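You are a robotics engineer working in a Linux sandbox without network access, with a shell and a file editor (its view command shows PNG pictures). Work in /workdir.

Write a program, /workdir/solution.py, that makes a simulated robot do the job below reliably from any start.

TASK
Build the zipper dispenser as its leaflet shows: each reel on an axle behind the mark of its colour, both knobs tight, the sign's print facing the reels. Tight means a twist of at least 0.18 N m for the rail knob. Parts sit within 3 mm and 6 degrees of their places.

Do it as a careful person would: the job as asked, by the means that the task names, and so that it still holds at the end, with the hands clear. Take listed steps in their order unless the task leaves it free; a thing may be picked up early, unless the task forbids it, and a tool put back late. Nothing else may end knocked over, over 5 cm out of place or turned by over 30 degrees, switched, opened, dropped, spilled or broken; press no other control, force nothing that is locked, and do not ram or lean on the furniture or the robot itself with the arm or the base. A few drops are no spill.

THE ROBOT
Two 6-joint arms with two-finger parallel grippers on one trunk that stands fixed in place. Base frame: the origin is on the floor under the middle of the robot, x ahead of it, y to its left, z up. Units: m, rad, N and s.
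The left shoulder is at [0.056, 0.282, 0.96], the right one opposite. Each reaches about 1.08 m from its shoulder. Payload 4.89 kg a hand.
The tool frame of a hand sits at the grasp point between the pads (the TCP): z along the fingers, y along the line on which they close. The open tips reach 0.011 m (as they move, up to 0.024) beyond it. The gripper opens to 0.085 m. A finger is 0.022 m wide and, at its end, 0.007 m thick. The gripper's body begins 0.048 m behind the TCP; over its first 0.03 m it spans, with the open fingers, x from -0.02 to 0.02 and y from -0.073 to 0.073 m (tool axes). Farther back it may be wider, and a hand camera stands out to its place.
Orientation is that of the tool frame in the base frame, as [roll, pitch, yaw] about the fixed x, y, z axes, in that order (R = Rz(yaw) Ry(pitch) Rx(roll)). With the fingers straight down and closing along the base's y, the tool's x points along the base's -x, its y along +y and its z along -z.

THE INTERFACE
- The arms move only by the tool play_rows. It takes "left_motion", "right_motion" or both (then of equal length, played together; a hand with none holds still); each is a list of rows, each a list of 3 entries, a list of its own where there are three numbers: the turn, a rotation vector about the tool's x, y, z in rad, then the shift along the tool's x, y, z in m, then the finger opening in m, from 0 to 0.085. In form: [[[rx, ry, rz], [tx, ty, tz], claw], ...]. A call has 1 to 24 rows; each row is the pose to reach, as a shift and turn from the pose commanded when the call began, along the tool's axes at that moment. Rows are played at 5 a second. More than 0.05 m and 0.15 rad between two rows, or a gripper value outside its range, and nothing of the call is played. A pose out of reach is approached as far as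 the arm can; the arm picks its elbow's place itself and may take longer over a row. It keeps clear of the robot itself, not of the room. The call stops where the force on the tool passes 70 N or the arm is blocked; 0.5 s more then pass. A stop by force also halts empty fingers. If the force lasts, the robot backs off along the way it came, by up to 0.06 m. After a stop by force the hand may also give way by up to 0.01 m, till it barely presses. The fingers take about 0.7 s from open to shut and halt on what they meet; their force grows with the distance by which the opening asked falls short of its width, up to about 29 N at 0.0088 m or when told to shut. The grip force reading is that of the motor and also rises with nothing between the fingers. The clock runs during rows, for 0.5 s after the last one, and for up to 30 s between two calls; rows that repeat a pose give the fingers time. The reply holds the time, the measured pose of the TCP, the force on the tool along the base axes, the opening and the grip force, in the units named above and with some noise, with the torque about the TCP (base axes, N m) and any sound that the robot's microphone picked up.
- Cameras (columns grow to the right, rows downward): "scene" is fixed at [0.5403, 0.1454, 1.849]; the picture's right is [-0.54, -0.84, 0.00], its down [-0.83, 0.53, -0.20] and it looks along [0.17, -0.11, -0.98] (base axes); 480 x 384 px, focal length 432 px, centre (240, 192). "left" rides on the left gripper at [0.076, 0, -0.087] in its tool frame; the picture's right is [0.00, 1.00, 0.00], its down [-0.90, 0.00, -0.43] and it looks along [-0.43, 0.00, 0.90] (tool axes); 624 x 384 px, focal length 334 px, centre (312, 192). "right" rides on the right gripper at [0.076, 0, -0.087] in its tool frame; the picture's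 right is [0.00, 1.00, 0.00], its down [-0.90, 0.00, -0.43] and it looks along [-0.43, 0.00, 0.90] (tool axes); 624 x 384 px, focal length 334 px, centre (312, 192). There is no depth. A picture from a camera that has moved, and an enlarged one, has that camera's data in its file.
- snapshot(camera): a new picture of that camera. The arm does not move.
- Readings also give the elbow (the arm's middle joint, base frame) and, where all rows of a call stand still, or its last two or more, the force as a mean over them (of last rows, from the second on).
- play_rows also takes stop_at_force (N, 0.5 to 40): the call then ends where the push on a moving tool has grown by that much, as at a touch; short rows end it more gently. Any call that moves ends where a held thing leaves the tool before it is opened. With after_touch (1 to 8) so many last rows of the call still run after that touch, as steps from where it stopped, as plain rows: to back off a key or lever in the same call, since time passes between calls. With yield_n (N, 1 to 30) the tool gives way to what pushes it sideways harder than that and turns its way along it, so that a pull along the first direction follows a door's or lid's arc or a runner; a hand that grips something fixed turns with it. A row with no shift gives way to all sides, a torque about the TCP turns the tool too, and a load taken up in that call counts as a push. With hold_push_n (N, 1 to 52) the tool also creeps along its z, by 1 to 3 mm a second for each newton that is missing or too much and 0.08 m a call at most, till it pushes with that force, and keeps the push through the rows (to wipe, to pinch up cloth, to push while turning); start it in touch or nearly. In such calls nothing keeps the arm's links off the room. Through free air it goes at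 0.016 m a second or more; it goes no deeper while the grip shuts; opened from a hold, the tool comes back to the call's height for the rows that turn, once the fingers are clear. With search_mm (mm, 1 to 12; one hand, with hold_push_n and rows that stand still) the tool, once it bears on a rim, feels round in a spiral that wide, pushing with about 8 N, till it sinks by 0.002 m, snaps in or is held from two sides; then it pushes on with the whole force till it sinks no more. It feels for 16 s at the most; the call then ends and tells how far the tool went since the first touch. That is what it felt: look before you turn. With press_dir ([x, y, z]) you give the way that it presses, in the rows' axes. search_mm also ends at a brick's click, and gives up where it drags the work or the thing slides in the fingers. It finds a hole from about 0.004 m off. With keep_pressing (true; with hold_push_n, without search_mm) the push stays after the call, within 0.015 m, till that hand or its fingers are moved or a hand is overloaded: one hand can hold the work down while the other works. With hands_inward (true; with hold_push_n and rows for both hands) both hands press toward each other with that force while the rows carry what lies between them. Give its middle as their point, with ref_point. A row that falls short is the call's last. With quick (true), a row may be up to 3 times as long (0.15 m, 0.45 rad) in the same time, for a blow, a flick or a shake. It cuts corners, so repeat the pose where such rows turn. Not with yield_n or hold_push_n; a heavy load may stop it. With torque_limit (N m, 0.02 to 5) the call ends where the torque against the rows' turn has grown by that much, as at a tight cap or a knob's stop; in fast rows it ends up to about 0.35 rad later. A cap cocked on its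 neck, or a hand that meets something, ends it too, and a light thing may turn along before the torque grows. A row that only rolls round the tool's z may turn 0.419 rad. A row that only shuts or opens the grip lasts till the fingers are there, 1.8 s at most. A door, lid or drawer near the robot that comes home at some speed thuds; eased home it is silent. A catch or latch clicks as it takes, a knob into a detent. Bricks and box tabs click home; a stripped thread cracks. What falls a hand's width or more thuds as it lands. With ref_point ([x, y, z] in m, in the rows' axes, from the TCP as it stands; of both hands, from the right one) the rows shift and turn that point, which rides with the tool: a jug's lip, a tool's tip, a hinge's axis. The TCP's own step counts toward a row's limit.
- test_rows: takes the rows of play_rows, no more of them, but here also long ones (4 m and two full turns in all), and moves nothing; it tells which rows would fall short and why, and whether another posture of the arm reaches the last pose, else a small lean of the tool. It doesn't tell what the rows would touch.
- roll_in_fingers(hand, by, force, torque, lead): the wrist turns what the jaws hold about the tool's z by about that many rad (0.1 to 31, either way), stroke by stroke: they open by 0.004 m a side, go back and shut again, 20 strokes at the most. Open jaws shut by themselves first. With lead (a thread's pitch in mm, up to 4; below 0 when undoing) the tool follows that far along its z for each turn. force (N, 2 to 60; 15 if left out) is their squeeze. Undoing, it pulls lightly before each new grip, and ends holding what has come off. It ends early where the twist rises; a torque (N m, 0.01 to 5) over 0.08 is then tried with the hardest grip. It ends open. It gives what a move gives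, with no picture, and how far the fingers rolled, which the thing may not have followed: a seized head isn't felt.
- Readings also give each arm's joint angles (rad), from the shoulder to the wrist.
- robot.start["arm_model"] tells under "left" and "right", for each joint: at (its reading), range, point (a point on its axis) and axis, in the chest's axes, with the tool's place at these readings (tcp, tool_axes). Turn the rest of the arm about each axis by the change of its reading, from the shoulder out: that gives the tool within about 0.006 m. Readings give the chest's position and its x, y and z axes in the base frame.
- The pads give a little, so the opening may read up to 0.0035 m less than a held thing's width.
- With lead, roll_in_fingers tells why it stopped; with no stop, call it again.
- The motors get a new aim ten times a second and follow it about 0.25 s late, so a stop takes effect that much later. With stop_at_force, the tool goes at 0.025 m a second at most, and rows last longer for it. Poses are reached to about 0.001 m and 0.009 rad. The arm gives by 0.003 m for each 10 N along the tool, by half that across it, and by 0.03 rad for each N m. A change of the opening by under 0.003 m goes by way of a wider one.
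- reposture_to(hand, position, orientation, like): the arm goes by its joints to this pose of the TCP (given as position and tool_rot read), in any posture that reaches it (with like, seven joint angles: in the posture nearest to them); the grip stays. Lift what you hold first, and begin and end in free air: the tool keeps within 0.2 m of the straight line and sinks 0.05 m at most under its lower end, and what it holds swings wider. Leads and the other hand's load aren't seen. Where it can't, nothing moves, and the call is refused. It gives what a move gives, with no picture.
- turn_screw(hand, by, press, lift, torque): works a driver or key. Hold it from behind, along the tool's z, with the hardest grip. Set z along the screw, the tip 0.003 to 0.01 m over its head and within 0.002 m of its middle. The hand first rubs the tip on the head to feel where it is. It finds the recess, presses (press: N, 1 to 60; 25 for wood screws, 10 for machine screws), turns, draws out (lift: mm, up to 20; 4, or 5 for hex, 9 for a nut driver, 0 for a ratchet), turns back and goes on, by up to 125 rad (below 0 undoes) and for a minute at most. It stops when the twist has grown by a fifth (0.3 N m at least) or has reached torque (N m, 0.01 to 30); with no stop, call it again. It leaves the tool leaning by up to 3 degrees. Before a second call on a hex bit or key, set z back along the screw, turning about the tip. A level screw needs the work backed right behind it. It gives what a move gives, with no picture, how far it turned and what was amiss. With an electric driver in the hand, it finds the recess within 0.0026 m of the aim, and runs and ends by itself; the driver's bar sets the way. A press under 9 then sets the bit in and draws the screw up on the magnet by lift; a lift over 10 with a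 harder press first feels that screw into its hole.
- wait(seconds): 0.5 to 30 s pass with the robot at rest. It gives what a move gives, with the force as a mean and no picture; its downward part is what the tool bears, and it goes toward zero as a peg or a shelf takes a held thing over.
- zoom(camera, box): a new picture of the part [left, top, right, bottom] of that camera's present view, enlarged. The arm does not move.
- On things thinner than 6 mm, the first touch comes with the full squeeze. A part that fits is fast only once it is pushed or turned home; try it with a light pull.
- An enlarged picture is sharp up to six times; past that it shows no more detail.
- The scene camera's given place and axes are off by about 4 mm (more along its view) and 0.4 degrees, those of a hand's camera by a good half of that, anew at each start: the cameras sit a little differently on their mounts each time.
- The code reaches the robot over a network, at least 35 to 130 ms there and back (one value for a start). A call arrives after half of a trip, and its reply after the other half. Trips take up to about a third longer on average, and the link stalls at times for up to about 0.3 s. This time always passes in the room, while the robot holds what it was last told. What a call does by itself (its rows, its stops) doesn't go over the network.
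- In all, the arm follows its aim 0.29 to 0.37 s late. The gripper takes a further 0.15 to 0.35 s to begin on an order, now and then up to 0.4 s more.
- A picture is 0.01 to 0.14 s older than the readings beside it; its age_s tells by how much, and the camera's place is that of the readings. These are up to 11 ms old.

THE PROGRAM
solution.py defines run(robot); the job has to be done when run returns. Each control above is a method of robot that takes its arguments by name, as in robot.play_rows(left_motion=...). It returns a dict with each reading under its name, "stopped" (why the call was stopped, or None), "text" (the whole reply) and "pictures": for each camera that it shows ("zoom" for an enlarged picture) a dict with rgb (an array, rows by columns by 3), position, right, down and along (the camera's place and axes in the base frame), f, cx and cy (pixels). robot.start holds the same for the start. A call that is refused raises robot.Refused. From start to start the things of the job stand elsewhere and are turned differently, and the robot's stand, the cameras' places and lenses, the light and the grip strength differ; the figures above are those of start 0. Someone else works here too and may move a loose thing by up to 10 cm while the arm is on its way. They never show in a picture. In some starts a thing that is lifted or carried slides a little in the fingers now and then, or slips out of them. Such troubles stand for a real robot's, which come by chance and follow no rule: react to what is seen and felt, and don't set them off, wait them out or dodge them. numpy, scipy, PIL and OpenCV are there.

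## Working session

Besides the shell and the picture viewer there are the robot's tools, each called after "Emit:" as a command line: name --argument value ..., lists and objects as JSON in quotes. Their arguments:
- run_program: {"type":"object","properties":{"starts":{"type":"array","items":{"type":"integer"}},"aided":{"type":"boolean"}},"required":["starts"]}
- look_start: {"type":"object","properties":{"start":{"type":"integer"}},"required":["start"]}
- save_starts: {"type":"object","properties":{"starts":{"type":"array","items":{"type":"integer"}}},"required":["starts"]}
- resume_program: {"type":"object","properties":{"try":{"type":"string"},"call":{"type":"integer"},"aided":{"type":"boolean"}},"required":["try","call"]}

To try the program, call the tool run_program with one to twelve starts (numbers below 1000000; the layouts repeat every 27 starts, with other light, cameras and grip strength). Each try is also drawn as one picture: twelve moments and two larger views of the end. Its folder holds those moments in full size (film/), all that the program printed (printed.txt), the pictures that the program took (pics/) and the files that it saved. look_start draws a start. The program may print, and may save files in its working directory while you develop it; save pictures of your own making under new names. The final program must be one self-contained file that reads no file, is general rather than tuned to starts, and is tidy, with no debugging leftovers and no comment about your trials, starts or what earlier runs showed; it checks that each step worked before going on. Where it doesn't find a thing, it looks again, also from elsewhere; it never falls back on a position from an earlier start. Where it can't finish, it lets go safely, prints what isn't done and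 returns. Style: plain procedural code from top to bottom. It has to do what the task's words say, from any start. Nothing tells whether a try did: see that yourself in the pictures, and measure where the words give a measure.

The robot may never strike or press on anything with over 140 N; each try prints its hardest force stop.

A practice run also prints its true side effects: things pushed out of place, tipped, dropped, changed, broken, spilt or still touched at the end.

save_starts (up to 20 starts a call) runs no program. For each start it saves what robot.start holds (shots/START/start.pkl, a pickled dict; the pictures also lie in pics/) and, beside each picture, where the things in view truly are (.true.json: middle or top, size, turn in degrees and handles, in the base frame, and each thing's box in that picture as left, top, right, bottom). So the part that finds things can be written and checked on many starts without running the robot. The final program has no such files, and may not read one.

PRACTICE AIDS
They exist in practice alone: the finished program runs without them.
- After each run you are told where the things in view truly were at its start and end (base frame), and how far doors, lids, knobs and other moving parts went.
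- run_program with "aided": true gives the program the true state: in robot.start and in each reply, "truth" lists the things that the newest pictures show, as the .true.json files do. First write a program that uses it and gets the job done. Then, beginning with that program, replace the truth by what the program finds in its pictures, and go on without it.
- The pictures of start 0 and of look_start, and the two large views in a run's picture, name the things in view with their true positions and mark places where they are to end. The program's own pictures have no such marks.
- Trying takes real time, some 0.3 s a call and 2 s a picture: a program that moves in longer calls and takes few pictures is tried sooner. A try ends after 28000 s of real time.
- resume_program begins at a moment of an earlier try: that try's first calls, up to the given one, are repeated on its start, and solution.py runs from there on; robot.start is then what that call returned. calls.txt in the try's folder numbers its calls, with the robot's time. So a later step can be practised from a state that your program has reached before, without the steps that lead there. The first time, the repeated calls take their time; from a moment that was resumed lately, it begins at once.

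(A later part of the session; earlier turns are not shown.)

```bash
cd /workdir && cat src/p3_motion.py src/p4_survey.py
```

```text
# --------------------------------------------------------------- obstacles

GAPS = np.array([0, 2, 4, 7, 10, 15]) * MM
ARM_RADIUS, ARMS_APART = 0.07, 0.04
HAND_BALLS = np.array([(0, 0, -0.15, 0.05), (0, 0, -0.105, 0.06), (0.07, 0, -0.1, 0.035)]
                      + [(0, s * y, z, 0.04) for s in (1, -1) for y, z in ((0.035, -0.06), (0.02, -0.01))])
DOWN = turn(np.pi * EY)
PARKED = {"left": shift((0.4, 0.3, 1.12)) @ DOWN, "right": shift((0.4, -0.42, 1.12)) @ DOWN}


def tops(solids):
    """A height map of solids alone."""
    heights = np.full(MAP_CELLS[:2], -np.inf, np.float32)
    points = cell_points(heights)[..., :2]
    for at, half, is_round in solids:
        i, j = cells_of(skin([(at, half, False)], 1.0))
        window = np.s_[i.min():i.max() + 1, j.min():j.max() + 1]
        top = top_of([(at, half, is_round)], points[window].reshape(-1, 2))
        heights[window] = np.maximum(heights[window], top.reshape(heights[window].shape))
    return heights


def adopt(part):
    """Lets a part's model stand for what the map shows there; whatever stands on the base stays in the map."""
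    top, clutter = tops(solids_of(part)), STATE["map"]["clutter"]
    near, seen = cv2.dilate(top, disc(8 * MM)), clutter.copy()
    clutter[near > 0] = np.nan
    if part["kind"] == "base":
        clutter[top > 0] = np.where(seen > near + 12 * MM, seen, STATE["map"]["tray"])[top > 0]
    STATE["map"]["fringe"] |= cv2.dilate(top, disc(20 * MM)) > 0
    STATE["parts"].append(part)


def forget(part):
    STATE["parts"] = [rest for rest in STATE["parts"] if rest is not part]


def all_solids(without=()):
    return [solid for part in STATE["parts"] if not any(part is w for w in without)
            for solid in solids_of(part)]


def obstacles(without=()):
    """Height maps of all things but these parts, grown by each gap and by the arm's radius."""
    seen = STATE["map"]["clutter"]
    specks = seen - cv2.morphologyEx(np.nan_to_num(seen), cv2.MORPH_OPEN, disc(4 * MM)) > 0.012
    heights = filled(np.where(specks & STATE["map"]["fringe"], np.nan, seen))[0]
    heights = np.minimum(heights, STATE["map"]["heights"]) + STATE["map"]["unseen"]
    heights = np.maximum(heights, tops(all_solids(without))).astype(np.float32)
    return [cv2.dilate(heights, disc(gap)) + 0.75 * gap for gap in (*GAPS, ARM_RADIUS)]


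@functools.lru_cache(None)
def hand_points(opening_mm):
    solids = hand_solids(opening_mm * MM)
    points = np.vstack([skin(solids[:12], 0.008), skin(solids[12:], 0.013)])
    return points[gap_to(solids, points) > -2 * MM].astype(np.float32)


def balls(hand, poses):
    """Spheres that cover an arm: middles for each tool pose, and radii."""
    links = arm_shape(hand, arm_joints(hand, poses)[0])[1]
    radii = np.r_[np.full(links.shape[-2], ARM_RADIUS), HAND_BALLS[:, 3]]
    return np.concatenate([links, place(poses, HAND_BALLS[:, :3])], -2), radii


def arms_apart(hand, poses, beside):
    """The distance between the arms, for each pose of one hand and all these poses of the other."""
    (ours, radii), (theirs, _) = balls(hand, poses), balls(other(hand), np.array(beside))
    apart = np.linalg.norm(ours[..., None, None, :] - theirs, axis=-1) - radii[:, None, None] - radii
    return apart.min((-1, -2, -3))


def clearance(hand, poses, opening, field, beside, load=np.zeros((0, 3)), apart=ARMS_APART):
    """The gap that hand and load keep at each tool pose, while the other hand is at the poses beside.

    It is -1 where hand or load lack room, -2 where the arm's links do, and -3 out of reach or at the other arm.
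    """
    flat = poses.reshape(-1, 4, 4)
    q, reached = arm_joints(hand, flat)
    gaps = np.where(reached, GAPS[-1], -3.0)
    points = np.vstack([hand_points(round(opening / MM)), load]).astype(np.float32)
    for chunk in np.array_split(np.nonzero(reached)[0], reached.sum() // 300 + 1):
        cloud = place(flat[chunk].astype(np.float32), points)
        owner, cloud = np.repeat(chunk, len(points)), cloud.reshape(-1, 3)
        for level in range(len(GAPS))[::-1]:
            close = cloud[:, 2] < field[level][cells_of(cloud)]
            owner, cloud = owner[close], cloud[close]
            gaps[owner] = GAPS[level - 1] if level else -1
        links = arm_shape(hand, q[chunk])[1]
        gaps[chunk[np.any(links[..., 2] < field[-1][cells_of(links)], 1)]] = -2
        gaps[chunk[arms_apart(hand, flat[chunk], beside) < apart]] = -3
    return gaps.reshape(poses.shape[:-2])


# ------------------------------------------------------------------ motion

MOTOR_STEP = np.repeat([0.7 * MM, 0.0053], 3)
JOINT_LEVERS = np.array([0.8, 0.8, 0.5, 0.3, 0.26, 0.1])


class Trouble(Exception):
    """A step went wrong.  Before the next try the part that it names is looked at, or else the whole bench."""

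    def __init__(self, text, part=None):
        super().__init__(text)
        self.part = part


def other(hand):
    return HANDS[1 - HANDS.index(hand)]


def call(name, **arguments):
    reply = getattr(STATE["robot"], name)(**arguments)
    STATE["readings"].update(reply)
    for hand, part in STATE["held"].items():
        part["pose"] = tool(hand) @ part["grip"]
    return reply


def reading(hand, name):
    return np.array(STATE["readings"][f"{hand}_{name}"], float)


def tool(hand):
    return pose(Rotation.from_euler("xyz", reading(hand, "tool_rot")).as_matrix(), reading(hand, "position"))


def motion(hand, poses):
    """The rows that take a hand through poses, as an argument of a call."""
    steps = inv(STATE["aim"][hand]) @ poses
    return {f"{hand}_motion": [[spin.tolist(), step.tolist(), float(STATE["claw"][hand])]
                               for spin, step in zip(turn_vector(steps), steps[:, :3, 3])]}


def is_in_reach(hand, poses):
    """Whether the robot itself finds that it can follow a path, as far as that stays within half a turn."""
    poses = np.array(poses)[np.maximum.accumulate(angle(np.array(poses), STATE["aim"][hand])) < 2.9]
    some = poses[np.linspace(len(poses) - 1, 0, min(len(poses), 24)).astype(int)[::-1]]
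    return "fall short" not in call("test_rows", **motion(hand, some))["text"]


def play(hand, poses, **options):
    """Moves a hand through poses; tells why it stopped short, if it did."""
    for first in range(0, len(poses), 22):
        batch = np.array(poses[first:first + 22])
        reply = call("play_rows", **motion(hand, batch), **options)
        stopped = reply["stopped"] or ("out of reach" if "out of reach" in reply["text"] else None)
        STATE["aim"][hand] = batch[distance(batch, tool(hand)).argmin() if stopped else -1]
        # Rows count from the commanded pose, which lies within a motor step of the measured one.
        for either in HANDS if stopped else [hand]:
            aim, now = STATE["aim"][either], tool(either)
            off = np.r_[(aim - now)[:3, 3], turn_vector(aim @ inv(now))]
            STATE["aim"][either] = nudged(now, 0.85 * np.clip(off, -MOTOR_STEP, MOTOR_STEP), now[:3, 3])
        if stopped:
            return stopped
    return None


def set_claw(hand, opening):
    STATE["claw"][hand] = min(opening, WIDEST)
    play(hand, [STATE["aim"][hand]] * 3)
    return float(reading(hand, "grip_width"))


def eased(length, spin, stride):
    """Shares of a way, from 0 to 1, that start and end gently."""
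    count = int(np.ceil(max(length / stride, spin / (3 * stride), 1)))
    t = np.cumsum([0, 0.35, 0.7] + [1] * (count - 2) + [0.7, 0.35] if count > 1 else [0, 1.0])
    return t[:, None] / t[-1]


def glide(A, B, stride, long_way=False):
    """Poses along the line from A to B; the closing line's slope changes evenly."""
    a, b = (Rotation.from_matrix((T @ DOWN)[:3, :3]).as_euler("ZXY") for T in (A, B))
    change = (b - a + np.pi) % (2 * np.pi) - np.pi
    change[0] -= long_way * np.sign(change[0]) * 2 * np.pi
    spin = np.hypot(np.hypot(change[0], change[2]), change[1]) + 0.5 * min(abs(change[0]), abs(change[2]))
    t = eased(distance(A, B), spin, stride)
    poses = np.tile(np.eye(4), (len(t), 1, 1))
    poses[:, :3, :3] = Rotation.from_euler("ZXY", a + t * change).as_matrix()
    poses[:, :3, 3] = A[:3, 3] + t * (B - A)[:3, 3]
    return poses @ DOWN


def swing(hand, A, B, stride):
    """Poses from A to B as all joints turn evenly."""
    a, b = arm_joints(hand, np.array([A, B]))[0]
    poses = arm_shape(hand, np.linspace(a, b, 21))[0]
    t = eased(20 * distance(poses[1:], poses[:-1]).max(), 20 * angle(poses[1:], poses[:-1]).max(), stride)
    return arm_shape(hand, a + t * (b - a))[0]


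def ways_up(T):
    """Directions that lead from a pose into the open: straight up, back along the fingers, aslant."""
    return np.array([EZ, -T[:3, 2]] + [EZ + lean * spot(turn(heading * EZ), -EX) for lean in (0.3, 1.0)
                                       for heading in np.radians((0, 45, -45, 90, -90, 135, -135, 180))])


def gauge(hand, field):
    """A function that gives a hand's clearance at poses, with its present load and the other hand where it is."""
    part, beside = STATE["held"].get(hand), [tool(other(hand))]
    load = skin(moved(part["grip"], MODELS[part["kind"]]["solids"]), 0.008) if part else np.zeros((0, 3))
    width = part["width"] if part else max(STATE["claw"][hand], float(reading(hand, "grip_width")))
    return functools.partial(clearance, hand, opening=width, field=field, beside=beside, load=load,
                             apart=min(ARMS_APART, arms_apart(hand, tool(hand), beside)) - 0.005)


def wander(hand, start, goal, gap_at, margin):
    """Poses between which even swings lead from start to goal; None if none are found.

    Trees of postures grow from both ends till they meet.  A held part is not tipped far, least of all a reel's bore.
    """
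    ends, chance, part = np.array([start, goal]), STATE["chance"], STATE["held"].get(hand)
    level, leeway = (part["grip"][:3, 2], 0.15) if part and part["kind"] == "reel" else (EY, 0.3 if part else 1)
    steepest = np.abs(ends[:, 2, :3] @ level).max() + leeway

    def advance(a, b):
        q = np.linspace(a, b, int(np.linalg.norm((b - a) * JOINT_LEVERS) / 0.01) + 2)
        poses = arm_shape(hand, q)[0]
        blocked = (gap_at(poses) < margin) | (np.abs(poses[:, 2, :3] @ level) > steepest)
        return q[max(blocked.argmax() - 2, 0)] if blocked.any() else b

    def grow(tree, toward):
        path = min(tree, key=lambda path: np.linalg.norm((path[-1] - toward) * JOINT_LEVERS))
        tree.append(path + [advance(path[-1], toward)])
        return tree[-1]

    trees = [[[q]] for q in arm_joints(hand, ends)[0]]
    for n in range(300):
        own, rest = trees[n % 2], trees[1 - n % 2]
        step = chance.normal(size=6) * chance.choice((0.02, 0.05, 0.12)) / JOINT_LEVERS
        ours = grow(own, np.clip(own[chance.integers(len(own))][-1] + step, *JOINT_RANGE.T))
        theirs = grow(rest, ours[-1])
        if np.allclose(ours[-1], theirs[-1]):
            path, kept = (ours + theirs[-2::-1])[::(-1) ** n], [0]
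            while kept[-1] < len(path) - 1:
                kept.append(next((m for m in range(len(path) - 1, kept[-1], -1)
                                  if np.allclose(advance(path[kept[-1]], path[m]), path[m])), kept[-1] + 1))
            return list(arm_shape(hand, np.array(path)[kept])[0])
    return None


def route(hand, goal, gap_at, margin, roundabout=False):
    """The poses of a path up, across and down that keeps a margin; None if there is none.

    Near its ends the path may be as tight as these are.
    """
    def is_free(poses, least):
        return (np.abs(np.diff(arm_joints(hand, poses)[0], axis=0)).max() < 0.3
                and all(gap_at(some).min() >= least for some in (poses[1::6], poses[1:])))

    def legs_from(T):
        least = min(gap_at(T), 4 * MM if margin > 4 * MM else 0)
        for height in (0, 0.015, 0.03, 0.05, 0.08, 0.12, 0.17):
            ends = np.array([shift(height * way) @ T for way in ways_up(T)])
            free = (end for end in ends[gap_at(ends) >= margin] if is_free(glide(T, end, 0.012), least))
            yield from ((height, end) for end in itertools.islice(free, 1))

    def across(A, B):
        if roundabout:
            stops = wander(hand, A, B, gap_at, margin) or []
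            return [swing(hand, a, b, stride) for a, b in zip(stops, stops[1:])]
        return next(([way(A, B, stride)] for way in ways if is_free(way(A, B, 0.012), margin)), [])

    start, stride, ways = tool(hand), 0.035, [glide, functools.partial(glide, long_way=True)]
    if hand not in STATE["held"]:
        stride, ways = 0.045, ways + [functools.partial(swing, hand)]
    pairs = itertools.product(legs_from(start), legs_from(goal)) if gap_at(goal) >= -1 else ()
    for (h1, A), (h2, B) in sorted(pairs, key=lambda pair: pair[0][0] + pair[1][0])[:1 if roundabout else None]:
        legs = across(A, B)
        if legs:
            legs = [glide(start, A, stride)] * (h1 > 0) + legs + [glide(B, goal, stride)] * (h2 > 0)
            poses = [T for leg in legs for T in [*leg[1:], leg[-1]]]
            return poses if is_in_reach(hand, poses) else None
    return None


def travel(hand, goal, field=None):
    """Takes a hand to a pose through free air, warily if that pose is tight; False if no path is found."""
    field = field or obstacles([STATE["held"].get(hand)])
    poses = route(hand, goal, gauge(hand, field), 10 * MM)
    if poses is None and other(hand) not in STATE["held"] and goal is not PARKED[hand]:
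        park(other(hand))
    gap_at = gauge(hand, field)
    for margin, roundabout in itertools.product((10 * MM, 4 * MM), (False, True)):
        poses = poses or route(hand, goal, gap_at, margin, roundabout)
    if poses is None:
        return False
    stopped = play(hand, poses) if gap_at(goal) >= 0 else play(hand, poses, stop_at_force=8)
    if stopped:
        raise Trouble(f"the {hand} arm stopped on its way: {stopped}")
    return True


def is_parked(hand):
    return distance(tool(hand), PARKED[hand]) < 0.01 and angle(tool(hand), PARKED[hand]) < 0.1


def park(hand):
    if not is_parked(hand) and not travel(hand, PARKED[hand]):
        raise Trouble(f"the {hand} arm can't get out of the way", STATE["held"].get(other(hand)))


def go_straight(hand, goal, stride=0.02, **options):
    return play(hand, [*glide(STATE["aim"][hand], goal, stride)[1:], goal], **options)


def settle(hand, goal):
    """Brings a hand that is near a pose exactly there."""
    stopped = go_straight(hand, goal, 0.004, stop_at_force=8)
    if stopped:
        raise Trouble(f"the {hand} arm stopped: {stopped}")


# ----------------------------------------------------------------- looking

def picture(hand, point=None, width=None):
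    """A view by a hand's camera, enlarged to show that width (m) round a point."""
    if point is None:
        shot = call("snapshot", camera=hand)["pictures"][hand]
    else:
        lens = {"pose": tool(hand) @ CAMERA @ STATE["mount"][hand], "K": STATE["lens"][hand]["K"]}
        whole = np.array(STATE["lens"][hand]["rgb"].shape[1::-1], float)
< truncated lines 328-333 >
    blockers += moved(tool(other(hand)), hand_solids(float(reading(other(hand), "grip_width"))))
    return make_view(shot, hand, blockers, opening)


def poses_that_show(eyes, point, dip=0.2):
    """For each camera place, 24 tool poses that show a point above the fingers."""
    rolls = np.array([turn(a * EZ) @ turn(-dip * EX) @ inv(CAMERA) for a in np.arange(24) * np.pi / 12])
    return np.array([frame(point - eye, EX, eye) @ rolls for eye in eyes])


def strain(q):
    """A cost for postures near the arm's limits, in which its readings are less exact."""
    return np.interp(q[..., 2], (0.2, 0.5, 0.75), (2, 0.5, 0)) + np.maximum(np.abs(q[..., 4] - np.pi / 2) - 0.7, 0)


def go_to_best(hand, poses, costs, beside=None, roll=None):
    """Moves a hand to the cheapest of these poses that is free; False if none is."""
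    field = obstacles([STATE["held"].get(hand)])
    beside = beside or [PARKED[other(hand)]]
    q = arm_joints(hand, poses)[0]
    now = arm_joints(hand, tool(hand))[0]
    now[5] = now[5] if roll is None else roll
    costs = (costs + 0.2 * np.abs(q - now).sum(-1) + strain(q)).ravel()
    poses = poses.reshape(-1, 4, 4)
    free = np.nonzero(clearance(hand, poses, STATE["claw"][hand], field, beside) >= GAPS[-1])[0]
    return any(travel(hand, poses[n], field) for n in free[np.argsort(costs[free])][:4])


def look(hand, points, width, without=(), earlier=(), slant=0.6, busy=None):
    """A view of points from where they show well, apart from earlier views; None if there is none.

    without holds the parts on which the points lie; a flat one isn't looked at edge-on.
    busy holds the poses of the other hand, if that is to stay where it is.
    """
    if not busy and other(hand) not in STATE["held"]:
        park(other(hand))
    middle = points.mean(0)
    tilt, around = (a.ravel() for a in np.meshgrid((0.25, 0.5, 0.75, 1.0, 1.2), np.arange(16) * np.pi / 8))
    ways = np.c_[np.sin(tilt) * np.cos(around), np.sin(tilt) * np.sin(around), np.cos(tilt)]
    eyes = middle + max(0.24, 1.15 * np.ptp(points, axis=0).max()) * ways
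    sight = points[:, None] + np.geomspace(0.03, 0.9, 40)[:, None] * (eyes[:, None] - points)[:, :, None]
    hidden = np.any(sight[..., 2] < obstacles([*without, *STATE["held"].values()])[0][cells_of(sight)], -1)
    if busy:
        blockers = moved(busy[0], hand_solids(float(reading(other(hand), "grip_width"))))
        hidden |= np.array([np.isfinite(first_hit(blockers, points, eye)) for eye in eyes])
    costs = 4 * hidden.mean(1) + 1.5 * np.abs(tilt - slant)
    for part in (part for part in without if "face" in model_of(part)):
        costs += 5 * np.maximum(0.5 - np.abs(ways @ part["pose"][:3, :3] @ model_of(part)["face"]), 0)
    for view in earlier:
        costs += 3 * (ways @ unit(view["pose"][:3, 3] - middle)) ** 2
    if go_to_best(hand, poses_that_show(eyes, middle), costs[:, None], busy):
        return picture(hand, middle, width)
    return None


def nearer_hand(point):
    return min(HANDS, key=lambda hand: np.linalg.norm(spot(MIRROR[hand], SHOULDER) - point))


# --------------------------------------------------------------- surveying

COUNTS = {"sign": 1, "reel": 4, "rail": 1, "upright": 5, "axle": 4, "knob": 2}
# How well a fit has to be borne out; the racks' edges are much like an upright's.
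CREDIBLE = collections.defaultdict(lambda: 0.49, upright=0.56)
CERTAIN = 0.57
# How far from its seat a part may seem (mm); the height of a black knob shows poorly.
SEATED = {"upright": 2.8, "rail": 2.8, "knob": 4.5, "reel": 2.8, "sign": 2.2}


def blank_map(base):
    """Until the bench is mapped, the arms keep high above it and the left one keeps in."""
    STATE["corner"] = base + MAP_CORNER
    heights = np.full(MAP_CELLS[:2], base[2] + 0.145, np.float32)
    x, y, _ = np.moveaxis(cell_points(heights), -1, 0)
    unseen = np.clip(2 * (x - base[0] - 0.2), 0, 0.11) + 2.0 * (y > 0.14 - SHOULDER[1])
    STATE["map"], STATE["parts"] = {"heights": heights, "clutter": heights, "unseen": unseen, "fringe": False}, []


def views_from_above():
    """Wide views of the bench from high up, for when the base hasn't been seen."""
    views = [make_view(call("snapshot", camera="scene")["pictures"]["scene"], "scene")]
    for hand in HANDS:
        for y in STATE["chance"].uniform(-0.1, 0.1) + np.array([-0.3, -0.05]):
            eye, middle = spot(MIRROR[hand], (0.55, y, 1.25)), spot(MIRROR[hand], (0.8, y, 0.75))
            if go_to_best(hand, poses_that_show([eye], middle), 0):
                views.append(picture(hand))
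        park(hand)
    return views


def find_base():
    """Locates the base, calibrates the cameras on it from close by, and reads its colour marks."""
    score, T = search_base(views_from_above() if "map" in STATE else list(STATE["lens"].values()))
    middle = T[:3, 3] if score > 0.3 else np.array([0.8, 0, 0.86])
    blank_map(middle)
    if score <= 0.3:
        raise Trouble("the base is not to be seen")
    STATE["base"], views = {"kind": "base", "pose": T, "model": dict(MODELS["base"])}, []
    for hand in HANDS:
        STATE["mount"][hand] = np.eye(4)
        for eye, roll in (((-0.2, -0.05, 0.28), 0), ((-0.05, -0.2, 0.28), -1.5), ((-0.02, -0.05, 0.33), -2.8),
                          ((-0.12, -0.12, 0.3), 1.5), ((0, -0.1, 0.32), 2.8), ((-0.2, 0.08, 0.28), 0.5)):
            eyes = middle + np.outer((1, 1.15), spot(MIRROR[hand], eye))
            if go_to_best(hand, poses_that_show(eyes, middle), np.array([[0], [0.2]]), roll=roll):
                views.append(picture(hand, middle, 0.42))
        park(hand)
    fewest = min(sum(view["camera"] == hand for view in views) for hand in HANDS)
    if fewest < 2 or calibrate(views, np.array([8, 8, 6, 5, 4, 3, 2, 1.5, 1, 1]) * MM) < 0.5:
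        raise Trouble("the base doesn't show clearly")
    STATE["white"] = {hand: white_in([view for view in views if view["camera"] == hand]) for hand in HANDS}
    field = np.array([(x, y, 0) for x in (-2, 0, 2) for y in (-8, -4, 0, 4, 8)]) * MM
    STATE["hues"] = {mark: hue(colour_at(views, place(on_base(mark), field))) for mark in MARKS}
    STATE["base views"] = views


def sweep(hand, rows):
    """Pictures from a grid over the bench, its rows running out as far as the arm reaches."""
    base, field, views = STATE["base"]["pose"][:3, 3], obstacles(), []
    for n, y in enumerate(rows):
        def poses_at(x):
            return poses_that_show([base + (x, y, 0.35)], base + (0.85 * x, y, 0))

        reached = [x for x in np.arange(-0.225, 0.251, 0.025) if np.any(
            clearance(hand, poses_at(x), 0, field, [PARKED[other(hand)]]) >= GAPS[-1])]
        if reached:
            count = int(np.ceil((reached[-1] - reached[0]) / 0.101)) + 1
            for x in np.linspace(reached[0], reached[-1], count)[::(-1) ** n]:
                # Neighbouring pictures overlap best where the camera keeps one heading.
                if go_to_best(hand, poses_at(x), -4 * poses_at(x)[..., :3, 0] @ (EX + EY)):
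                    views.append(picture(hand))
    park(hand)
    return views


def riders():
    """The placed parts that aren't fast on the base."""
    return {step: part for step, part in STATE["placed"].items() if part["kind"] in ("reel", "sign")}


def follow(anchor, views, others, guess, least=0):
    """Moves a part that was pushed along the bench by least or more to where the views show it; False if they don't."""
    seen = refit(dict(anchor, pose=guess), views, others, (0.003, 0.003, 1e-4, 1e-4, 1e-4, 0.015))
    away, turned = offness(seen, anchor["pose"])
    if seen["support"] > 0.45 and away + 0.1 * turned >= least:
        anchor["pose"] = seen["pose"]
        for part in riders().values():
            part["pose"] = STATE["base"]["pose"] @ part["seat"]
    return seen["support"] > 0.45


def against(anchor, views, others):
    """Views with their cameras' poses set by a part, once that has been followed."""
    follow(anchor, views, others, anchor["pose"], 2.5 * MM)
    return [on_anchor(view, anchor, others) for view in views]


def follow_base(views):
    """Finds the base again in views from above."""
    base = STATE["base"]
    for moved_far in (False, True):
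        guess = search_base(views)[1] if moved_far else base["pose"]
        guess = shift((base["pose"] - guess)[2, 3] * EZ) @ guess
        on_top = [solid for part in riders().values() for solid in solids_of(dict(part, pose=guess @ part["seat"]))]
        near = nearest_views(views, guess[:3, 3], 8)
        if near and follow(base, near, on_top, guess):
            return
    raise Trouble("the base is not to be seen")


def close_views(part, count, earlier=()):
    """Views of a part from several sides."""
    hand, points = nearer_hand(middle_of(part)), skin(solids_of(part), 0.012)
    points = points[points[:, 2] >= middle_of(part)[2]]
    points = points[::len(points) // 60 + 1]
    width, views = 0.05 + 1.7 * np.ptp(points, axis=0).max(), list(earlier)
    for _ in range(count):
        view = look(hand, points, width, [part], views) or look(other(hand), points, width, [part], views)
        views += [view] if view else []
    return views


def levelled(part, views, others):
    """The best fit of a knob or rail that rests on a face, since their lean and roll show poorly."""
    along = part["pose"][:3, 1] if part["kind"] == "rail" else EY
    level = frame(np.cross(np.cross(along, EZ), along), np.cross(along, EZ), middle_of(part))
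    slack = (0.003,) * 3 + ((0.02, 0.005, 0.02) if part["kind"] == "rail" else (1e-4,) * 3)
    rests = [level @ turn(np.radians(roll) * EY) @ shift(-0.01 * EZ)
             for roll in range(0, 360, 90 if part["kind"] == "rail" else 180)]
    fits = [refit(dict(part, pose=T), views, others, slack, level) for T in rests]
    return max(fits, key=lambda p: p["support"] + 0.03 * p["pose"][2, 2])


def end_for_end(knob):
    return dict(knob, pose=knob["pose"] @ shift(0.02 * EZ) @ turn(np.pi * EX))


def rival_fits(part, views, others, slack):
    """Fits that begin at several leans of a sign, or at several shifts of an axle along its length."""
    changes = {"sign": [turn(lean * EY) for lean in np.linspace(-0.12, 0.12, 13)],
               "axle": [shift(z * EZ) for z in np.linspace(-0.012, 0.012, 7)]}.get(part["kind"], ())
    return [fit(dict(part, pose=part["pose"] @ change), views, 2.5 * MM, others, slack, part["pose"])
            for change in changes]


def best_fit(part, views, others):
    """A loose part's pose in close views."""
    starts = [part, end_for_end(part)] if part["kind"] == "knob" else [part]
    fits = [refit(start, views, others, (0.004,) * 3 + (0.1,) * 3, good=0.7) for start in starts]
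    best = best_of(fits + rival_fits(part, views, others, (0.002,) * 3 + (0.02,) * 3), views, others)
    best = improve(best, views, others, 0.7, 40)
    if part["kind"] in ("knob", "rail"):
        level = max((levelled(start, views, others) for start in (part, best)), key=lambda p: p["support"])
        return level if level["support"] > best["support"] - 0.1 else best
    return best


def inspect(part):
    """Fits a part to close views; False if it isn't there."""
    views = []
    for count, enough in ((2, 0.64), (1, CREDIBLE[part["kind"]])):
        views = close_views(part, count, views)
        best = best_fit(part, views, all_solids([part])) if views else {"support": 0}
        if best["support"] >= enough:
            part.update(best, views=views)
            return True
    STATE["refuted"].append((part["kind"], middle_of(part)))
    return False


def against_base(views):
    return against(STATE["base"], views, all_solids([STATE["base"]]))


def is_seated(part, views):
    """Whether a part sits at its seat on the base, as these views show or else closer ones."""
    for closer in (False, True):
        views = against_base(close_views(part, 3)) if closer else views
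        part["pose"], others = STATE["base"]["pose"] @ part["seat"], all_solids([part])
        if views:
            fits = [refit(part, views, others, (0.003,) * 3 + (0.02,) * 3, part["pose"])]
            seen = max(fits + rival_fits(part, views, others, (0.001,) * 3 + (0.01,) * 3), key=lambda p: p["support"])
            away = np.linalg.norm(middle_of(seen) - middle_of(part))
            if seen["support"] > 0.42 and away < SEATED[part["kind"]] * MM and offness(seen, part["pose"])[1] < 0.08:
                return True
    return False


def check_placed(views):
    """Strikes off the parts that no longer sit in their places."""
    for step, part in riders().items():
        if not is_seated(part, nearest_views(views, middle_of(part), 8)):
            del STATE["placed"][step]
            forget(part)


def find_loose_parts():
    """Looks in the map for the parts that aren't placed, lying in the usual ways or else oddly."""
    STATE["doubtful"] = []
    for odd, (kind, count) in itertools.product((False, True), COUNTS.items()):
        used = [part["kind"] for part in STATE["placed"].values()]
        count -= len(loose_parts(kind)) + used.count("reel" if kind == "axle" else kind)
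        found = search_parts(kind, count + 2, STATE["parts"], odd) if count > 0 else []
        for rank, part in enumerate(found):
            refuted = any(k == kind and np.linalg.norm(at - middle_of(part)) < 0.01 for k, at in STATE["refuted"])
            if rank < count and part["support"] > CREDIBLE[kind] and not refuted:
                adopt(part)
            else:
                STATE["doubtful"].append(part)
    STATE["doubtful"].sort(key=lambda part: -part["support"] - 0.3 * part["likeness"])


def survey():
    """Maps the bench and finds the parts."""
    first = "doubtful" not in STATE
    blank_map(STATE["base"]["pose"][:3, 3])
    for hand in HANDS:
        set_claw(hand, 0)
    rows = np.arange(-0.54, 0.46, 0.09) + STATE["chance"].uniform(-0.02, 0.02)
    views = sweep("right", rows[:7]) + sweep("left", rows[6:])
    if first:
        calibrate(views + STATE["base views"], np.array([1.5, 1, 1, 1]) * MM)
    else:
        follow_base(views)
    STATE["map"] = make_map(views)
    for part in [STATE["base"], *riders().values()]:
        adopt(part)
    check_placed(views)
    find_loose_parts()


def loose_parts(kind):
    placed = STATE["placed"].values()
    return [part for part in STATE["parts"] if part["kind"] == kind and not any(part is p for p in placed)]


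def lies_on_base(part):
    return np.all(np.abs(spot(inv(STATE["base"]["pose"]), middle_of(part))[:2]) < (0.09, 0.155))


def confirmed_doubts(kind, wanted=bool):
    """Looks closely at the likeliest doubtful finds of a kind, and gives those that are real."""
    for part in [part for part in STATE["doubtful"] if part["kind"] == kind and wanted(part)][:3]:
        STATE["doubtful"] = [rest for rest in STATE["doubtful"] if rest is not part]
        if gap_to(all_solids(), middle_of(part)) > 0 and inspect(part):
            adopt(part)
            yield part
```

```bash
cd /workdir && cat dev/vt.py lg.sh; ./lg.sh 028_start31 1148 1680 200 | grep -v "refit\|wander\|let go\|check_grip" | head -90
```

```text
import sys,pickle,time,glob,os
os.environ['OMP_NUM_THREADS']='1'
for f in sorted(glob.glob('/workdir/src/p*.py')): exec(compile(open(f).read(),f,'exec'))
from PIL import Image
np.set_printoptions(precision=2,suppress=True,linewidth=200)
def save(ims,cols=1,name='/tmp/a.png'):
    w=max(i.shape[1] for i in ims);h=max(i.shape[0] for i in ims)
    M=np.zeros((h*((len(ims)+cols-1)//cols),w*cols,3),np.uint8)
    for k,i in enumerate(ims):
        if i.ndim==2: i=np.dstack([i]*3)
        M[(k//cols)*h:(k//cols)*h+i.shape[0],(k%cols)*w:(k%cols)*w+i.shape[1]]=i
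    Image.fromarray(M).save(name)
def hcol(H):
    im=cv2.applyColorMap(np.clip((np.nan_to_num(H,nan=0.72)-0.72)*1750,0,255).astype(np.uint8),cv2.COLORMAP_TURBO)[::-1,::-1,::-1].copy()
    return im
def ccol(C): return np.clip(C*220,0,255).astype(np.uint8)[::-1,::-1].copy()
def reset():
    STATE.clear();STATE.update(mount={c:np.eye(4) for c in HANDS+('scene',)},white={c:np.full(3,200.) for c in HANDS+('scene',)})
def draw(view,parts,others=(),k=1):
    im=cv2.resize(view['rgb'],None,fx=k,fy=k,interpolation=cv2.INTER_CUBIC)
    for part in parts:
        pts,miss,_,pix,found=match_edges(part,view,1.2*MM,others)
        ok=(found>0.3)&(np.abs(miss)<np.hypot(0.7*pix,0.35*MM))
        for p,o in zip((project(view,pts)+0.5)*k-0.5,ok): cv2.circle(im,tuple(int(round(x*16)) for x in p),16,(0,255,0) if o else (255,0,0),-1,cv2.LINE_AA,4)
    return im
exec(open('/workdir/dev/tail_common.py').read())
import json
def load_view(run,n,hand,width):
    zs=[int(l.split()[0]) for l in open(f'/workdir/runs/{run}/calls.txt') if l.split()[-1]=='zoom']
    fs=sorted(glob.glob(f'/workdir/runs/{run}/pics/*_zoom.json'),key=lambda f:int(os.path.basename(f).split('_')[0]));assert len(fs)==len(zs),(len(fs),len(zs))
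    f=fs[np.searchsorted(zs,n)]
    d=json.load(open(f));d['rgb']=np.array(Image.open(f[:-4]+'png').convert('RGB'))
    v=make_view(d,hand);T=v['given']@inv(CAMERA)
    v['blockers']=moved(T,finger_solids(width));v['opening']=width
    return v,T
def set_tool(hand,T,width):
    STATE['readings'].update({hand+'_position':T[:3,3],hand+'_tool_rot':Rotation.from_matrix(T[:3,:3]).as_euler('xyz'),hand+'_grip_width':width})
#!/bin/bash
# lg.sh run from to
grep -v "^\S* t=\S* real=\S*      " runs/$1/log.txt | grep -v checkpoint | sed 's/ t=[0-9]* real=[0-9]*//' | sed 's/play_rows stopped: stopped in row/stop/; s/: the force on the tool changed by as much.*/ F/' | awk -v a=${2:-0} -v b=${3:-99999} '{n=substr($1,2)+0; if (n>=a && n<=b) print}' | cut -c1-${4:-190}
[1148] DROP reel [767.  194.2 878.7] tilt 90.3 yaw 176.2 sup 0.82
[1151] TROUBLE the left arm stopped on its way: the held thing left the tool
[1151] ===== clear_hands ()
[1151] TROUBLE the reel isn't in the fingers
[1155] ===== clear_hands ()
[1383] survey 73 cpu 142
[1383] ===== fit_reel ((-42, -28, 0),)
[1389] inspect True reel [774.6 244.8 772.8] tilt 13.8 yaw -0.0 sup 0.88 cpu 0.8
[1389]   axle_in 0.0016811951354355203
[1389] plan right cost 7.36 w 84  z pick [ 54.1  37.3 -75.4] z place [ 54.1  37.3 -75.4] tcp in part [0.  2.  8.3] to [774.6 244.8 772.8] skew 0
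[1398]  picked, width 83.8 force [-0.7  0.1  0.7]
[1409]     stop 16 (right hand) F
[1409]   push left 0.7 [-1.   0.6  0.4] [-40. -10.   0.]
[1412]   put aside right
[1420] inspect True reel [743.9 318.4 791.3] tilt 90.0 yaw -178.9 sup 0.87 cpu 0.8
[1420]   stood up reel [743.9 318.4 791.3] tilt 90.0 yaw -178.9 sup 0.87
[1420]   axle_in None
[1427]   pinch 41.0 41.300000000000004
[1428]   pinch 85.0 85.1
[1440] inspect True axle [ 648.  -332.2  765.9] tilt 90.0 yaw -0.2 sup 0.71 cpu 3.1
[1440]   plan_move cost 1.51 cpu 0
[1440] plan right cost 1.51 w 12  z pick [-12.5  17.5 -97.7] z place [ 69.4  18.7 -69.5] tcp in part [ -0.  -18.8  32.3] to [743.9 318.4 791.3] skew 0
[1448]  picked, width 12.0 force [-3.4 -0.4  0.7]
[1477]  fingers take_aim axle  n 96 sup 0.68 w 12.0 moved [-0.9 -0.6 -0.6] [ 0.   1.1 -0.1] off square 1.0 r 0.77 [-0.2  1.2  0.6] l 0.90 [-0.3 -0.  -0.4] cpu 0
[1480]     stop 10 (right hand) F
[1480]   push left 33.2 [ 0.4 -1.5  0.3] [ 50. -40. -50.]
[1485]  fingers take_aim axle  n 96 sup 0.77 w 12.0 moved [ 0.2 -0.3 -0.5] [ 0.   1.  -0.2] off square 2.0 r 0.79 [0.1 0.6 0.6] l 0.92 [-0.2 -0.5 -0.4] cpu 0
[1489]   push left 1.0 [ 0.4 -0.4  0.4] [ 0.  0. 10.]
[1499] inspect True reel [744.1 318.1 791.3] tilt 89.9 yaw 179.9 sup 0.86 cpu 0.8
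[1499]   axle_in 0.0026172488545528894
[1506]   pinch 41.0 48.800000000000004
[1507]   pinch 85.0 84.9
[1508]   plan_move cost 0.79 cpu 0
[1508] plan left cost 0.79 w 26  z pick [-49.8  -0.1 -86.7] z place [ 25.9  -0.5 -96.6] tcp in part [51.5 -0.   0. ] to [814.1 -53.8 820.9] skew 0
[1515]  picked, width 26.0 force [-0.2  0.   1.1]
[1528]  fingers take_aim reel  n 288 sup 0.80 w 26.0 moved [-0.4  1.2  0.3] [ 0.6 -0.   0.3] off square 0.6 l 0.63 [ 0.  -0.7 -0.3] r 0.75 [-0.3  0.5  0.7] cpu 0
[1532]   push left -1.3 [ 0.1 -0.1  2.7] [  0. -60. -10.]
[1536] ===== fit_reel ((-42, -84, 0),)
[1545] inspect True reel [863.1 198.8 791.7] tilt 90.1 yaw -0.1 sup 0.88 cpu 0.9
[1555] inspect False axle [865.9 326.  765.6] tilt 90.0 yaw 90.2 sup 0.55 cpu 5.8
[1561] inspect True axle [776.2 238.8 773.7] tilt 0.1 yaw 0.1 sup 0.82 cpu 1.3
[1561]   plan_move cost 2.38 cpu 0
[1561] plan left cost 2.38 w 12  z pick [ 74.8  43.3 -50.2] z place [ -0.1 -49.9 -86.7] tcp in part [  0.  -16.5  38.5] to [863.1 198.8 791.7] skew 0
[1569]  picked, width 11.799999999999999 force [-0.2 -0.1  0.9]
[1571] TROUBLE there is no way for the axle
[1571] ===== clear_hands ()
[1578]     stop 8 (left hand) F
[1578]   push left -0.1 [ 0.2 -1.   0.5] [-20. -40.   0.]
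[1580]   put aside left
[1588] inspect True axle [775.7 239.2 773. ] tilt 0.0 yaw -89.7 sup 0.81 cpu 0.9
[1588] ===== fit_reel ((-42, -84, 0),)
[1595] inspect True reel [863.1 198.6 791.4] tilt 90.2 yaw -0.1 sup 0.86 cpu 0.7
[1595]   axle_in None
[1602]   pinch 41.0 40.599999999999994
[1603]   pinch 85.0 85.4
[1610] inspect True axle [775.9 239.2 774.1] tilt 0.2 yaw -89.7 sup 0.78 cpu 1.0
[1610]   plan_move cost 2.39 cpu 0
[1610] plan left cost 2.39 w 12  z pick [ 86.4   0.4 -50.3] z place [ -0.1 -49.8 -86.7] tcp in part [  0.  -16.5  38.5] to [863.1 198.6 791.4] skew 0
[1618]  picked, width 11.4 force [ 0.3 -0.5  1. ]
[1620] TROUBLE there is no way for the axle
[1620] ===== clear_hands ()
[1627]     stop 8 (left hand) F
[1627]   push left 0.1 [ 2.1 -0.4  0.9] [ 10. -10.   0.]
[1629]   put aside left
[1637] inspect True axle [775.1 239.7 773.5] tilt 0.0 yaw -119.9 sup 0.81 cpu 1.0
[1637] ===== fit_reel ((-42, -84, 0),)
[1644] inspect True reel [863.  198.5 791.5] tilt 90.1 yaw -0.1 sup 0.85 cpu 0.8
[1644]   axle_in None
[1651]   pinch 41.0 41.300000000000004
[1652]   pinch 85.0 85.1
[1659] inspect True axle [775.4 239.8 773.1] tilt 0.2 yaw -119.9 sup 0.81 cpu 1.0
[1659]   plan_move cost 2.40 cpu 0
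[1659] plan left cost 2.40 w 12  z pick [ 75.  -43.3 -50.1] z place [ -0.1 -49.9 -86.7] tcp in part [  0.  -16.5  38.5] to [863.  198.5 791.5] skew 0
[1666]  picked, width 11.9 force [-0.6  0.8 -0.7]
[1668] TROUBLE there is no way for the axle
[1668] ===== clear_hands ()
[1675]     stop 8 (left hand) F
[1675]   push left 0.0 [-0.1 -0.5  0.5] [  0. -20. -10.]
[1677]   put aside left
```

View /workdir/runs/028_start31/film.png

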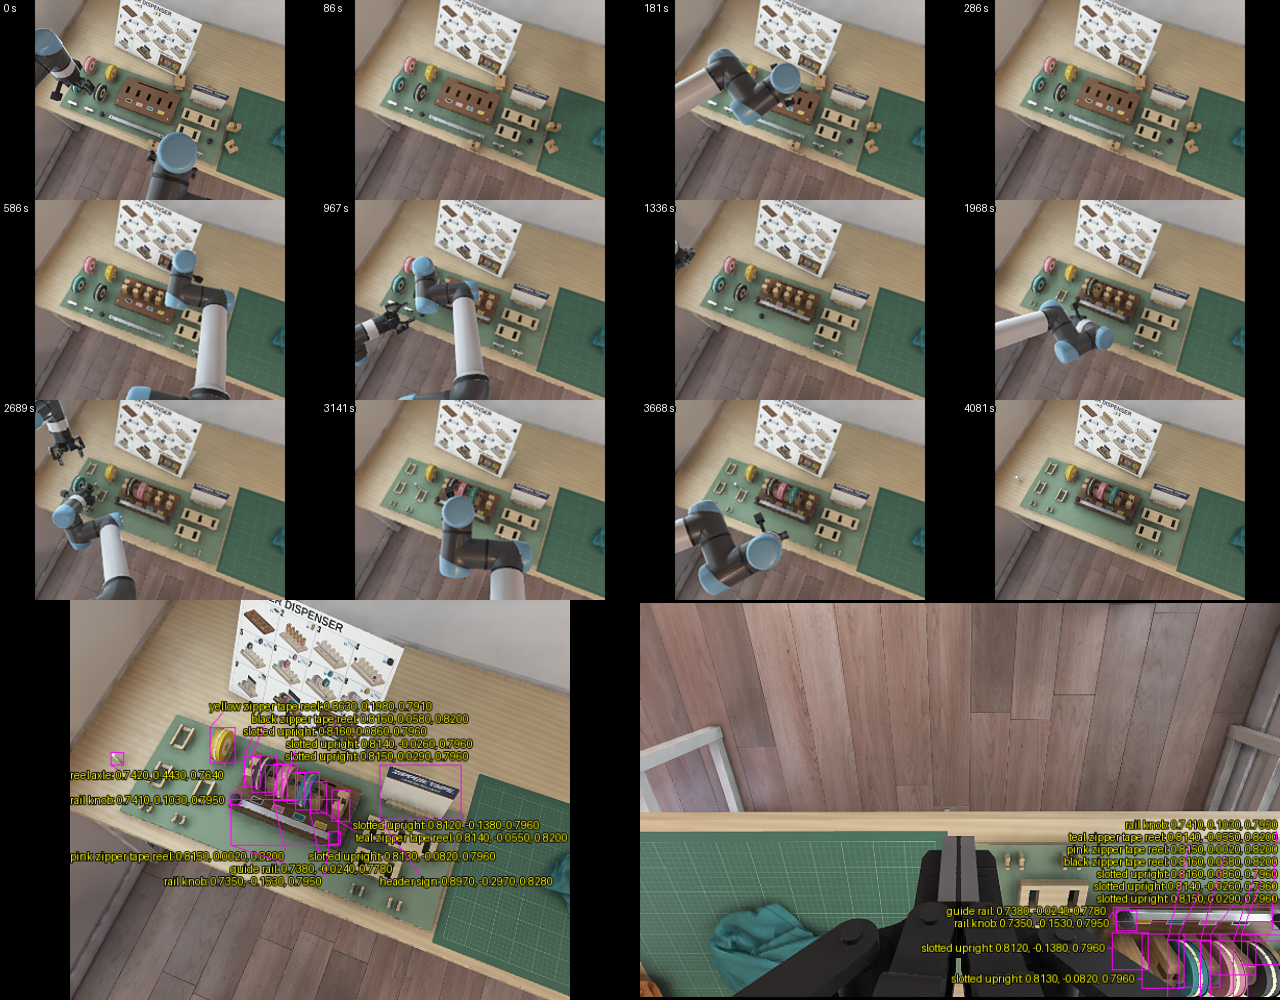

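```bash
cd /workdir && sed -n 1565,1580p runs/028_start31/calls.txt; ls runs/028_start31/ | grep ck_ | tr '\n' ' '; cat dev/tail_common.py; grep -a "^\[15\(69\|70\|71\)" runs/028_start31/log.txt | cut -c1-250
```

```text
1565 2846.2 s play_rows
1566 2846.2 s zoom
1567 2847.4 s play_rows
1568 2851.3 s play_rows
1569 2853.3 s play_rows
1570 2855.8 s play_rows
1571 2855.9 s zoom
1572 2856.7 s test_rows
1573 2859.2 s play_rows
1574 2859.3 s zoom
1575 2860.5 s play_rows
1576 2862.6 s play_rows
1577 2867.8 s play_rows
1578 2869.9 s play_rows
1579 2871.8 s play_rows
1580 2874.2 s play_rows
ck_1069_reel.pkl ck_1151_clear_hands.pkl ck_1155_clear_hands.pkl ck_1383_reel.pkl ck_1536_reel.pkl ck_1571_clear_hands.pkl ck_1588_reel.pkl ck_1620_clear_hands.pkl ck_1637_reel.pkl ck_1668_clear_hands.pkl ck_1910_reel.pkl ck_1940_clear_hands.pkl ck_1952_reel.pkl ck_1984_clear_hands.pkl ck_2002_reel.pkl ck_2034_clear_hands.pkl ck_2276_reel.pkl ck_2314_clear_hands.pkl ck_2331_reel.pkl ck_2363_clear_hands.pkl ck_2381_reel.pkl ck_2412_clear_hands.pkl ck_270_upright.pkl ck_306_upright.pkl ck_349_upright.pkl ck_384_upright.pkl ck_420_upright.pkl ck_42_clear_hands.pkl ck_491_rail.pkl ck_532_knob.pkl ck_577_knob.pkl ck_602_clear_hands.pkl ck_606_clear_hands.pkl ck_838_knob.pkl ck_882_reel.pkl ck_976_reel.pkl o0289_check_grip_upright.jpg o0292_check_grip_upright.jpg o0323_check_grip_upright.jpg o0326_check_grip_upright.jpg o0333_check_grip_upright.jpg o0366_check_grip_upright.jpg o0370_check_grip_upright.jpg o0402_check_grip_upright.jpg o0406_check_grip_upright.jpg o0438_check_grip_upright.jpg o0443_check_grip_upright.jpg o0463_check_grip_upright.jpg o0468_check_grip_upright.jpg o0475_check_grip_upright.jpg o0510_check_grip_rail.jpg o0513_check_grip_rail.jpg o0550_check_grip_knob.jpg o0553_check_grip_knob.jpg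 o0597_check_grip_knob.jpg o0855_check_grip_knob.jpg o0858_check_grip_knob.jpg o0905_check_grip_axle.jpg o0909_check_grip_axle.jpg o0915_check_grip_axle.jpg o0958_check_grip_reel.jpg o0961_check_grip_reel.jpg o1000_check_grip_axle.jpg o1004_check_grip_axle.jpg o1010_check_grip_axle.jpg o1051_check_grip_reel.jpg o1055_check_grip_reel.jpg o1101_check_grip_axle.jpg o1105_check_grip_axle.jpg o1146_check_grip_reel.jpg o1400_check_grip_reel.jpg o1405_check_grip_reel.jpg o1450_check_grip_axle.jpg o1457_check_grip_axle.jpg o1463_check_grip_axle.jpg o1469_check_grip_axle.jpg o1517_check_grip_reel.jpg o1521_check_grip_reel.jpg o1571_check_grip_axle.jpg o1574_check_grip_axle.jpg o1620_check_grip_axle.jpg o1623_check_grip_axle.jpg o1668_check_grip_axle.jpg o1671_check_grip_axle.jpg o1940_check_grip_axle.jpg o1984_check_grip_axle.jpg o1987_check_grip_axle.jpg o2034_check_grip_axle.jpg o2037_check_grip_axle.jpg o2306_check_grip_axle.jpg o2312_check_grip_axle.jpg o2317_check_grip_axle.jpg o2363_check_grip_axle.jpg o2366_check_grip_axle.jpg o2412_check_grip_axle.jpg o2416_check_grip_axle.jpg 

# ======================= development only
import pickle, time, os, sys
np.set_printoptions(precision=1,suppress=True,linewidth=200)
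DEV={'calls':0,'t0':time.time(),'n':0}
_call=call
def call(name,**kw):
    DEV['calls']+=1
    r=_call(name,**kw)
    if r.get('stopped'): log(f"    {name} stopped:",r['stopped'][:110])
    if 'truth' in r: DEV['truth']=r['truth']
    for line in r.get('text','').split('\n'):
        if line.startswith(('sound','heard')) or 'microphone' in line: log('    SOUND',line[:150])
    return r
def log(*a): print(f"[{DEV['calls']} t={STATE['readings'].get('t',0):.0f} real={time.time()-DEV['t0']:.0f}]",*a,flush=True,file=DEV.get('logfile',sys.stdout))
class Pk(pickle.Pickler):
    def persistent_id(self,o):
        if isinstance(o,dict) and 'tones' in o:
            if 'file' not in o:
                DEV['n']+=1;o['file']=f"{DEV['dir']}/v{DEV['calls']}_{DEV['n']}.pkl"
                pickle.dump({k:v for k,v in o.items() if k!='tones'},open(os.path.basename(o['file']),'wb'))
            return o['file']
        if o is STATE.get('robot'): return 'robot'
        if callable(o) and getattr(o,'__name__','').startswith('fit_'): return 'fn:'+o.__name__
class Uk(pickle.Unpickler):
    memo_={}
    def persistent_load(self,f):
        if f=='robot': return None
        if f.startswith('fn:'): return globals()[f[3:]]
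        if f not in self.memo_:
            v=pickle.load(open(f,'rb'));v['tones']=tones_of(v['rgb']);v.setdefault('slack',0.0006);self.memo_[f]=v
        return self.memo_[f]
def checkpoint(tag):
    with open(f"ck_{DEV['calls']}_{tag}.pkl",'wb') as f: Pk(f).dump(STATE)
    log('checkpoint',tag)
def restore(path,robot=None):
    STATE.clear();STATE.update(Uk(open(path,'rb')).load());STATE['robot']=robot
    DEV['calls']=int(os.path.basename(path).split('_')[1])
    if 'placed' not in STATE:
        STATE['placed']={};STATE['threaded']=False;STATE['hues']=dict(zip(MARKS,STATE['hues']))
        for p in STATE['parts']:
            if p.get('placed'):
                p['seat']=inv(STATE['base']['pose'])@p['pose']
                k=min([k for k in STEPS if k[0].__name__=='fit_'+p['kind']],key=lambda k:abs(k[1][1]*MM-p['seat'][1,3]));STATE['placed'][k]=p
    STATE.setdefault('tried grasps',[]);STATE.setdefault('cradles',{})
    if not isinstance(STATE['threaded'],set): STATE['threaded']=set(MARKS[:1]) if STATE['threaded'] else set()
    for p in STATE['held'].values(): p.setdefault('square grip',p['grip'])
    if robot is not None: STATE['readings'].update(robot.start)
def show(part): 
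    T=part['pose'];return f"{part['kind']} {middle_of(part)*1000} tilt {np.degrees(np.arccos(np.clip(T[2,2],-1,1))):.1f} yaw {np.degrees(np.arctan2(T[1,0],T[0,0])):.1f} sup {part.get('support',0):.2f}"
def overlay(name,views,parts,others=()):
    ims=[]
    for view in views:
        im=view['rgb'].copy()
        for part in parts:
            if len(parts)==1 and len(views)>1 and 'correction' not in view: parts=[part]=[fit(part,[dict(view,slack=1e-5)],1.5*MM,others,(0.0006,)*3+(1e-4,)*3)]
            pts,miss,_,pix,found=match_edges(part,view,1.2*MM,list(others)+[s for p in parts if p is not part for s in solids_of(p)])
            ok=(found>0.3)&(np.abs(miss)<np.hypot(0.7*pix,0.35*MM))
            for p,o in zip(project(view,pts),ok): cv2.circle(im,tuple(int(round(x*16)) for x in p),22,(0,255,0) if o else (255,0,0),-1,cv2.LINE_AA,4)
        ims.append(im)
    cv2.imwrite(f"o{DEV['calls']:04d}_{name}.jpg",np.hstack(ims)[...,::-1])
[1569 t=2853 real=4195]  picked, width 11.799999999999999 force [-0.2 -0.1  0.9]
[1571 t=2856 real=4200]  fingers check_grip axle  n 49 sup 0.77 w 11.8 moved [-0.3  0.5 -0.2] [ 0.  -0.  -0.1] off square 0.3 cpu 0
[1571 t=2856 real=4201] TROUBLE there is no way for the axle
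[1571 t=2856 real=4201] ===== clear_hands ()
[1571 t=2856 real=4201] checkpoint clear_hands
```

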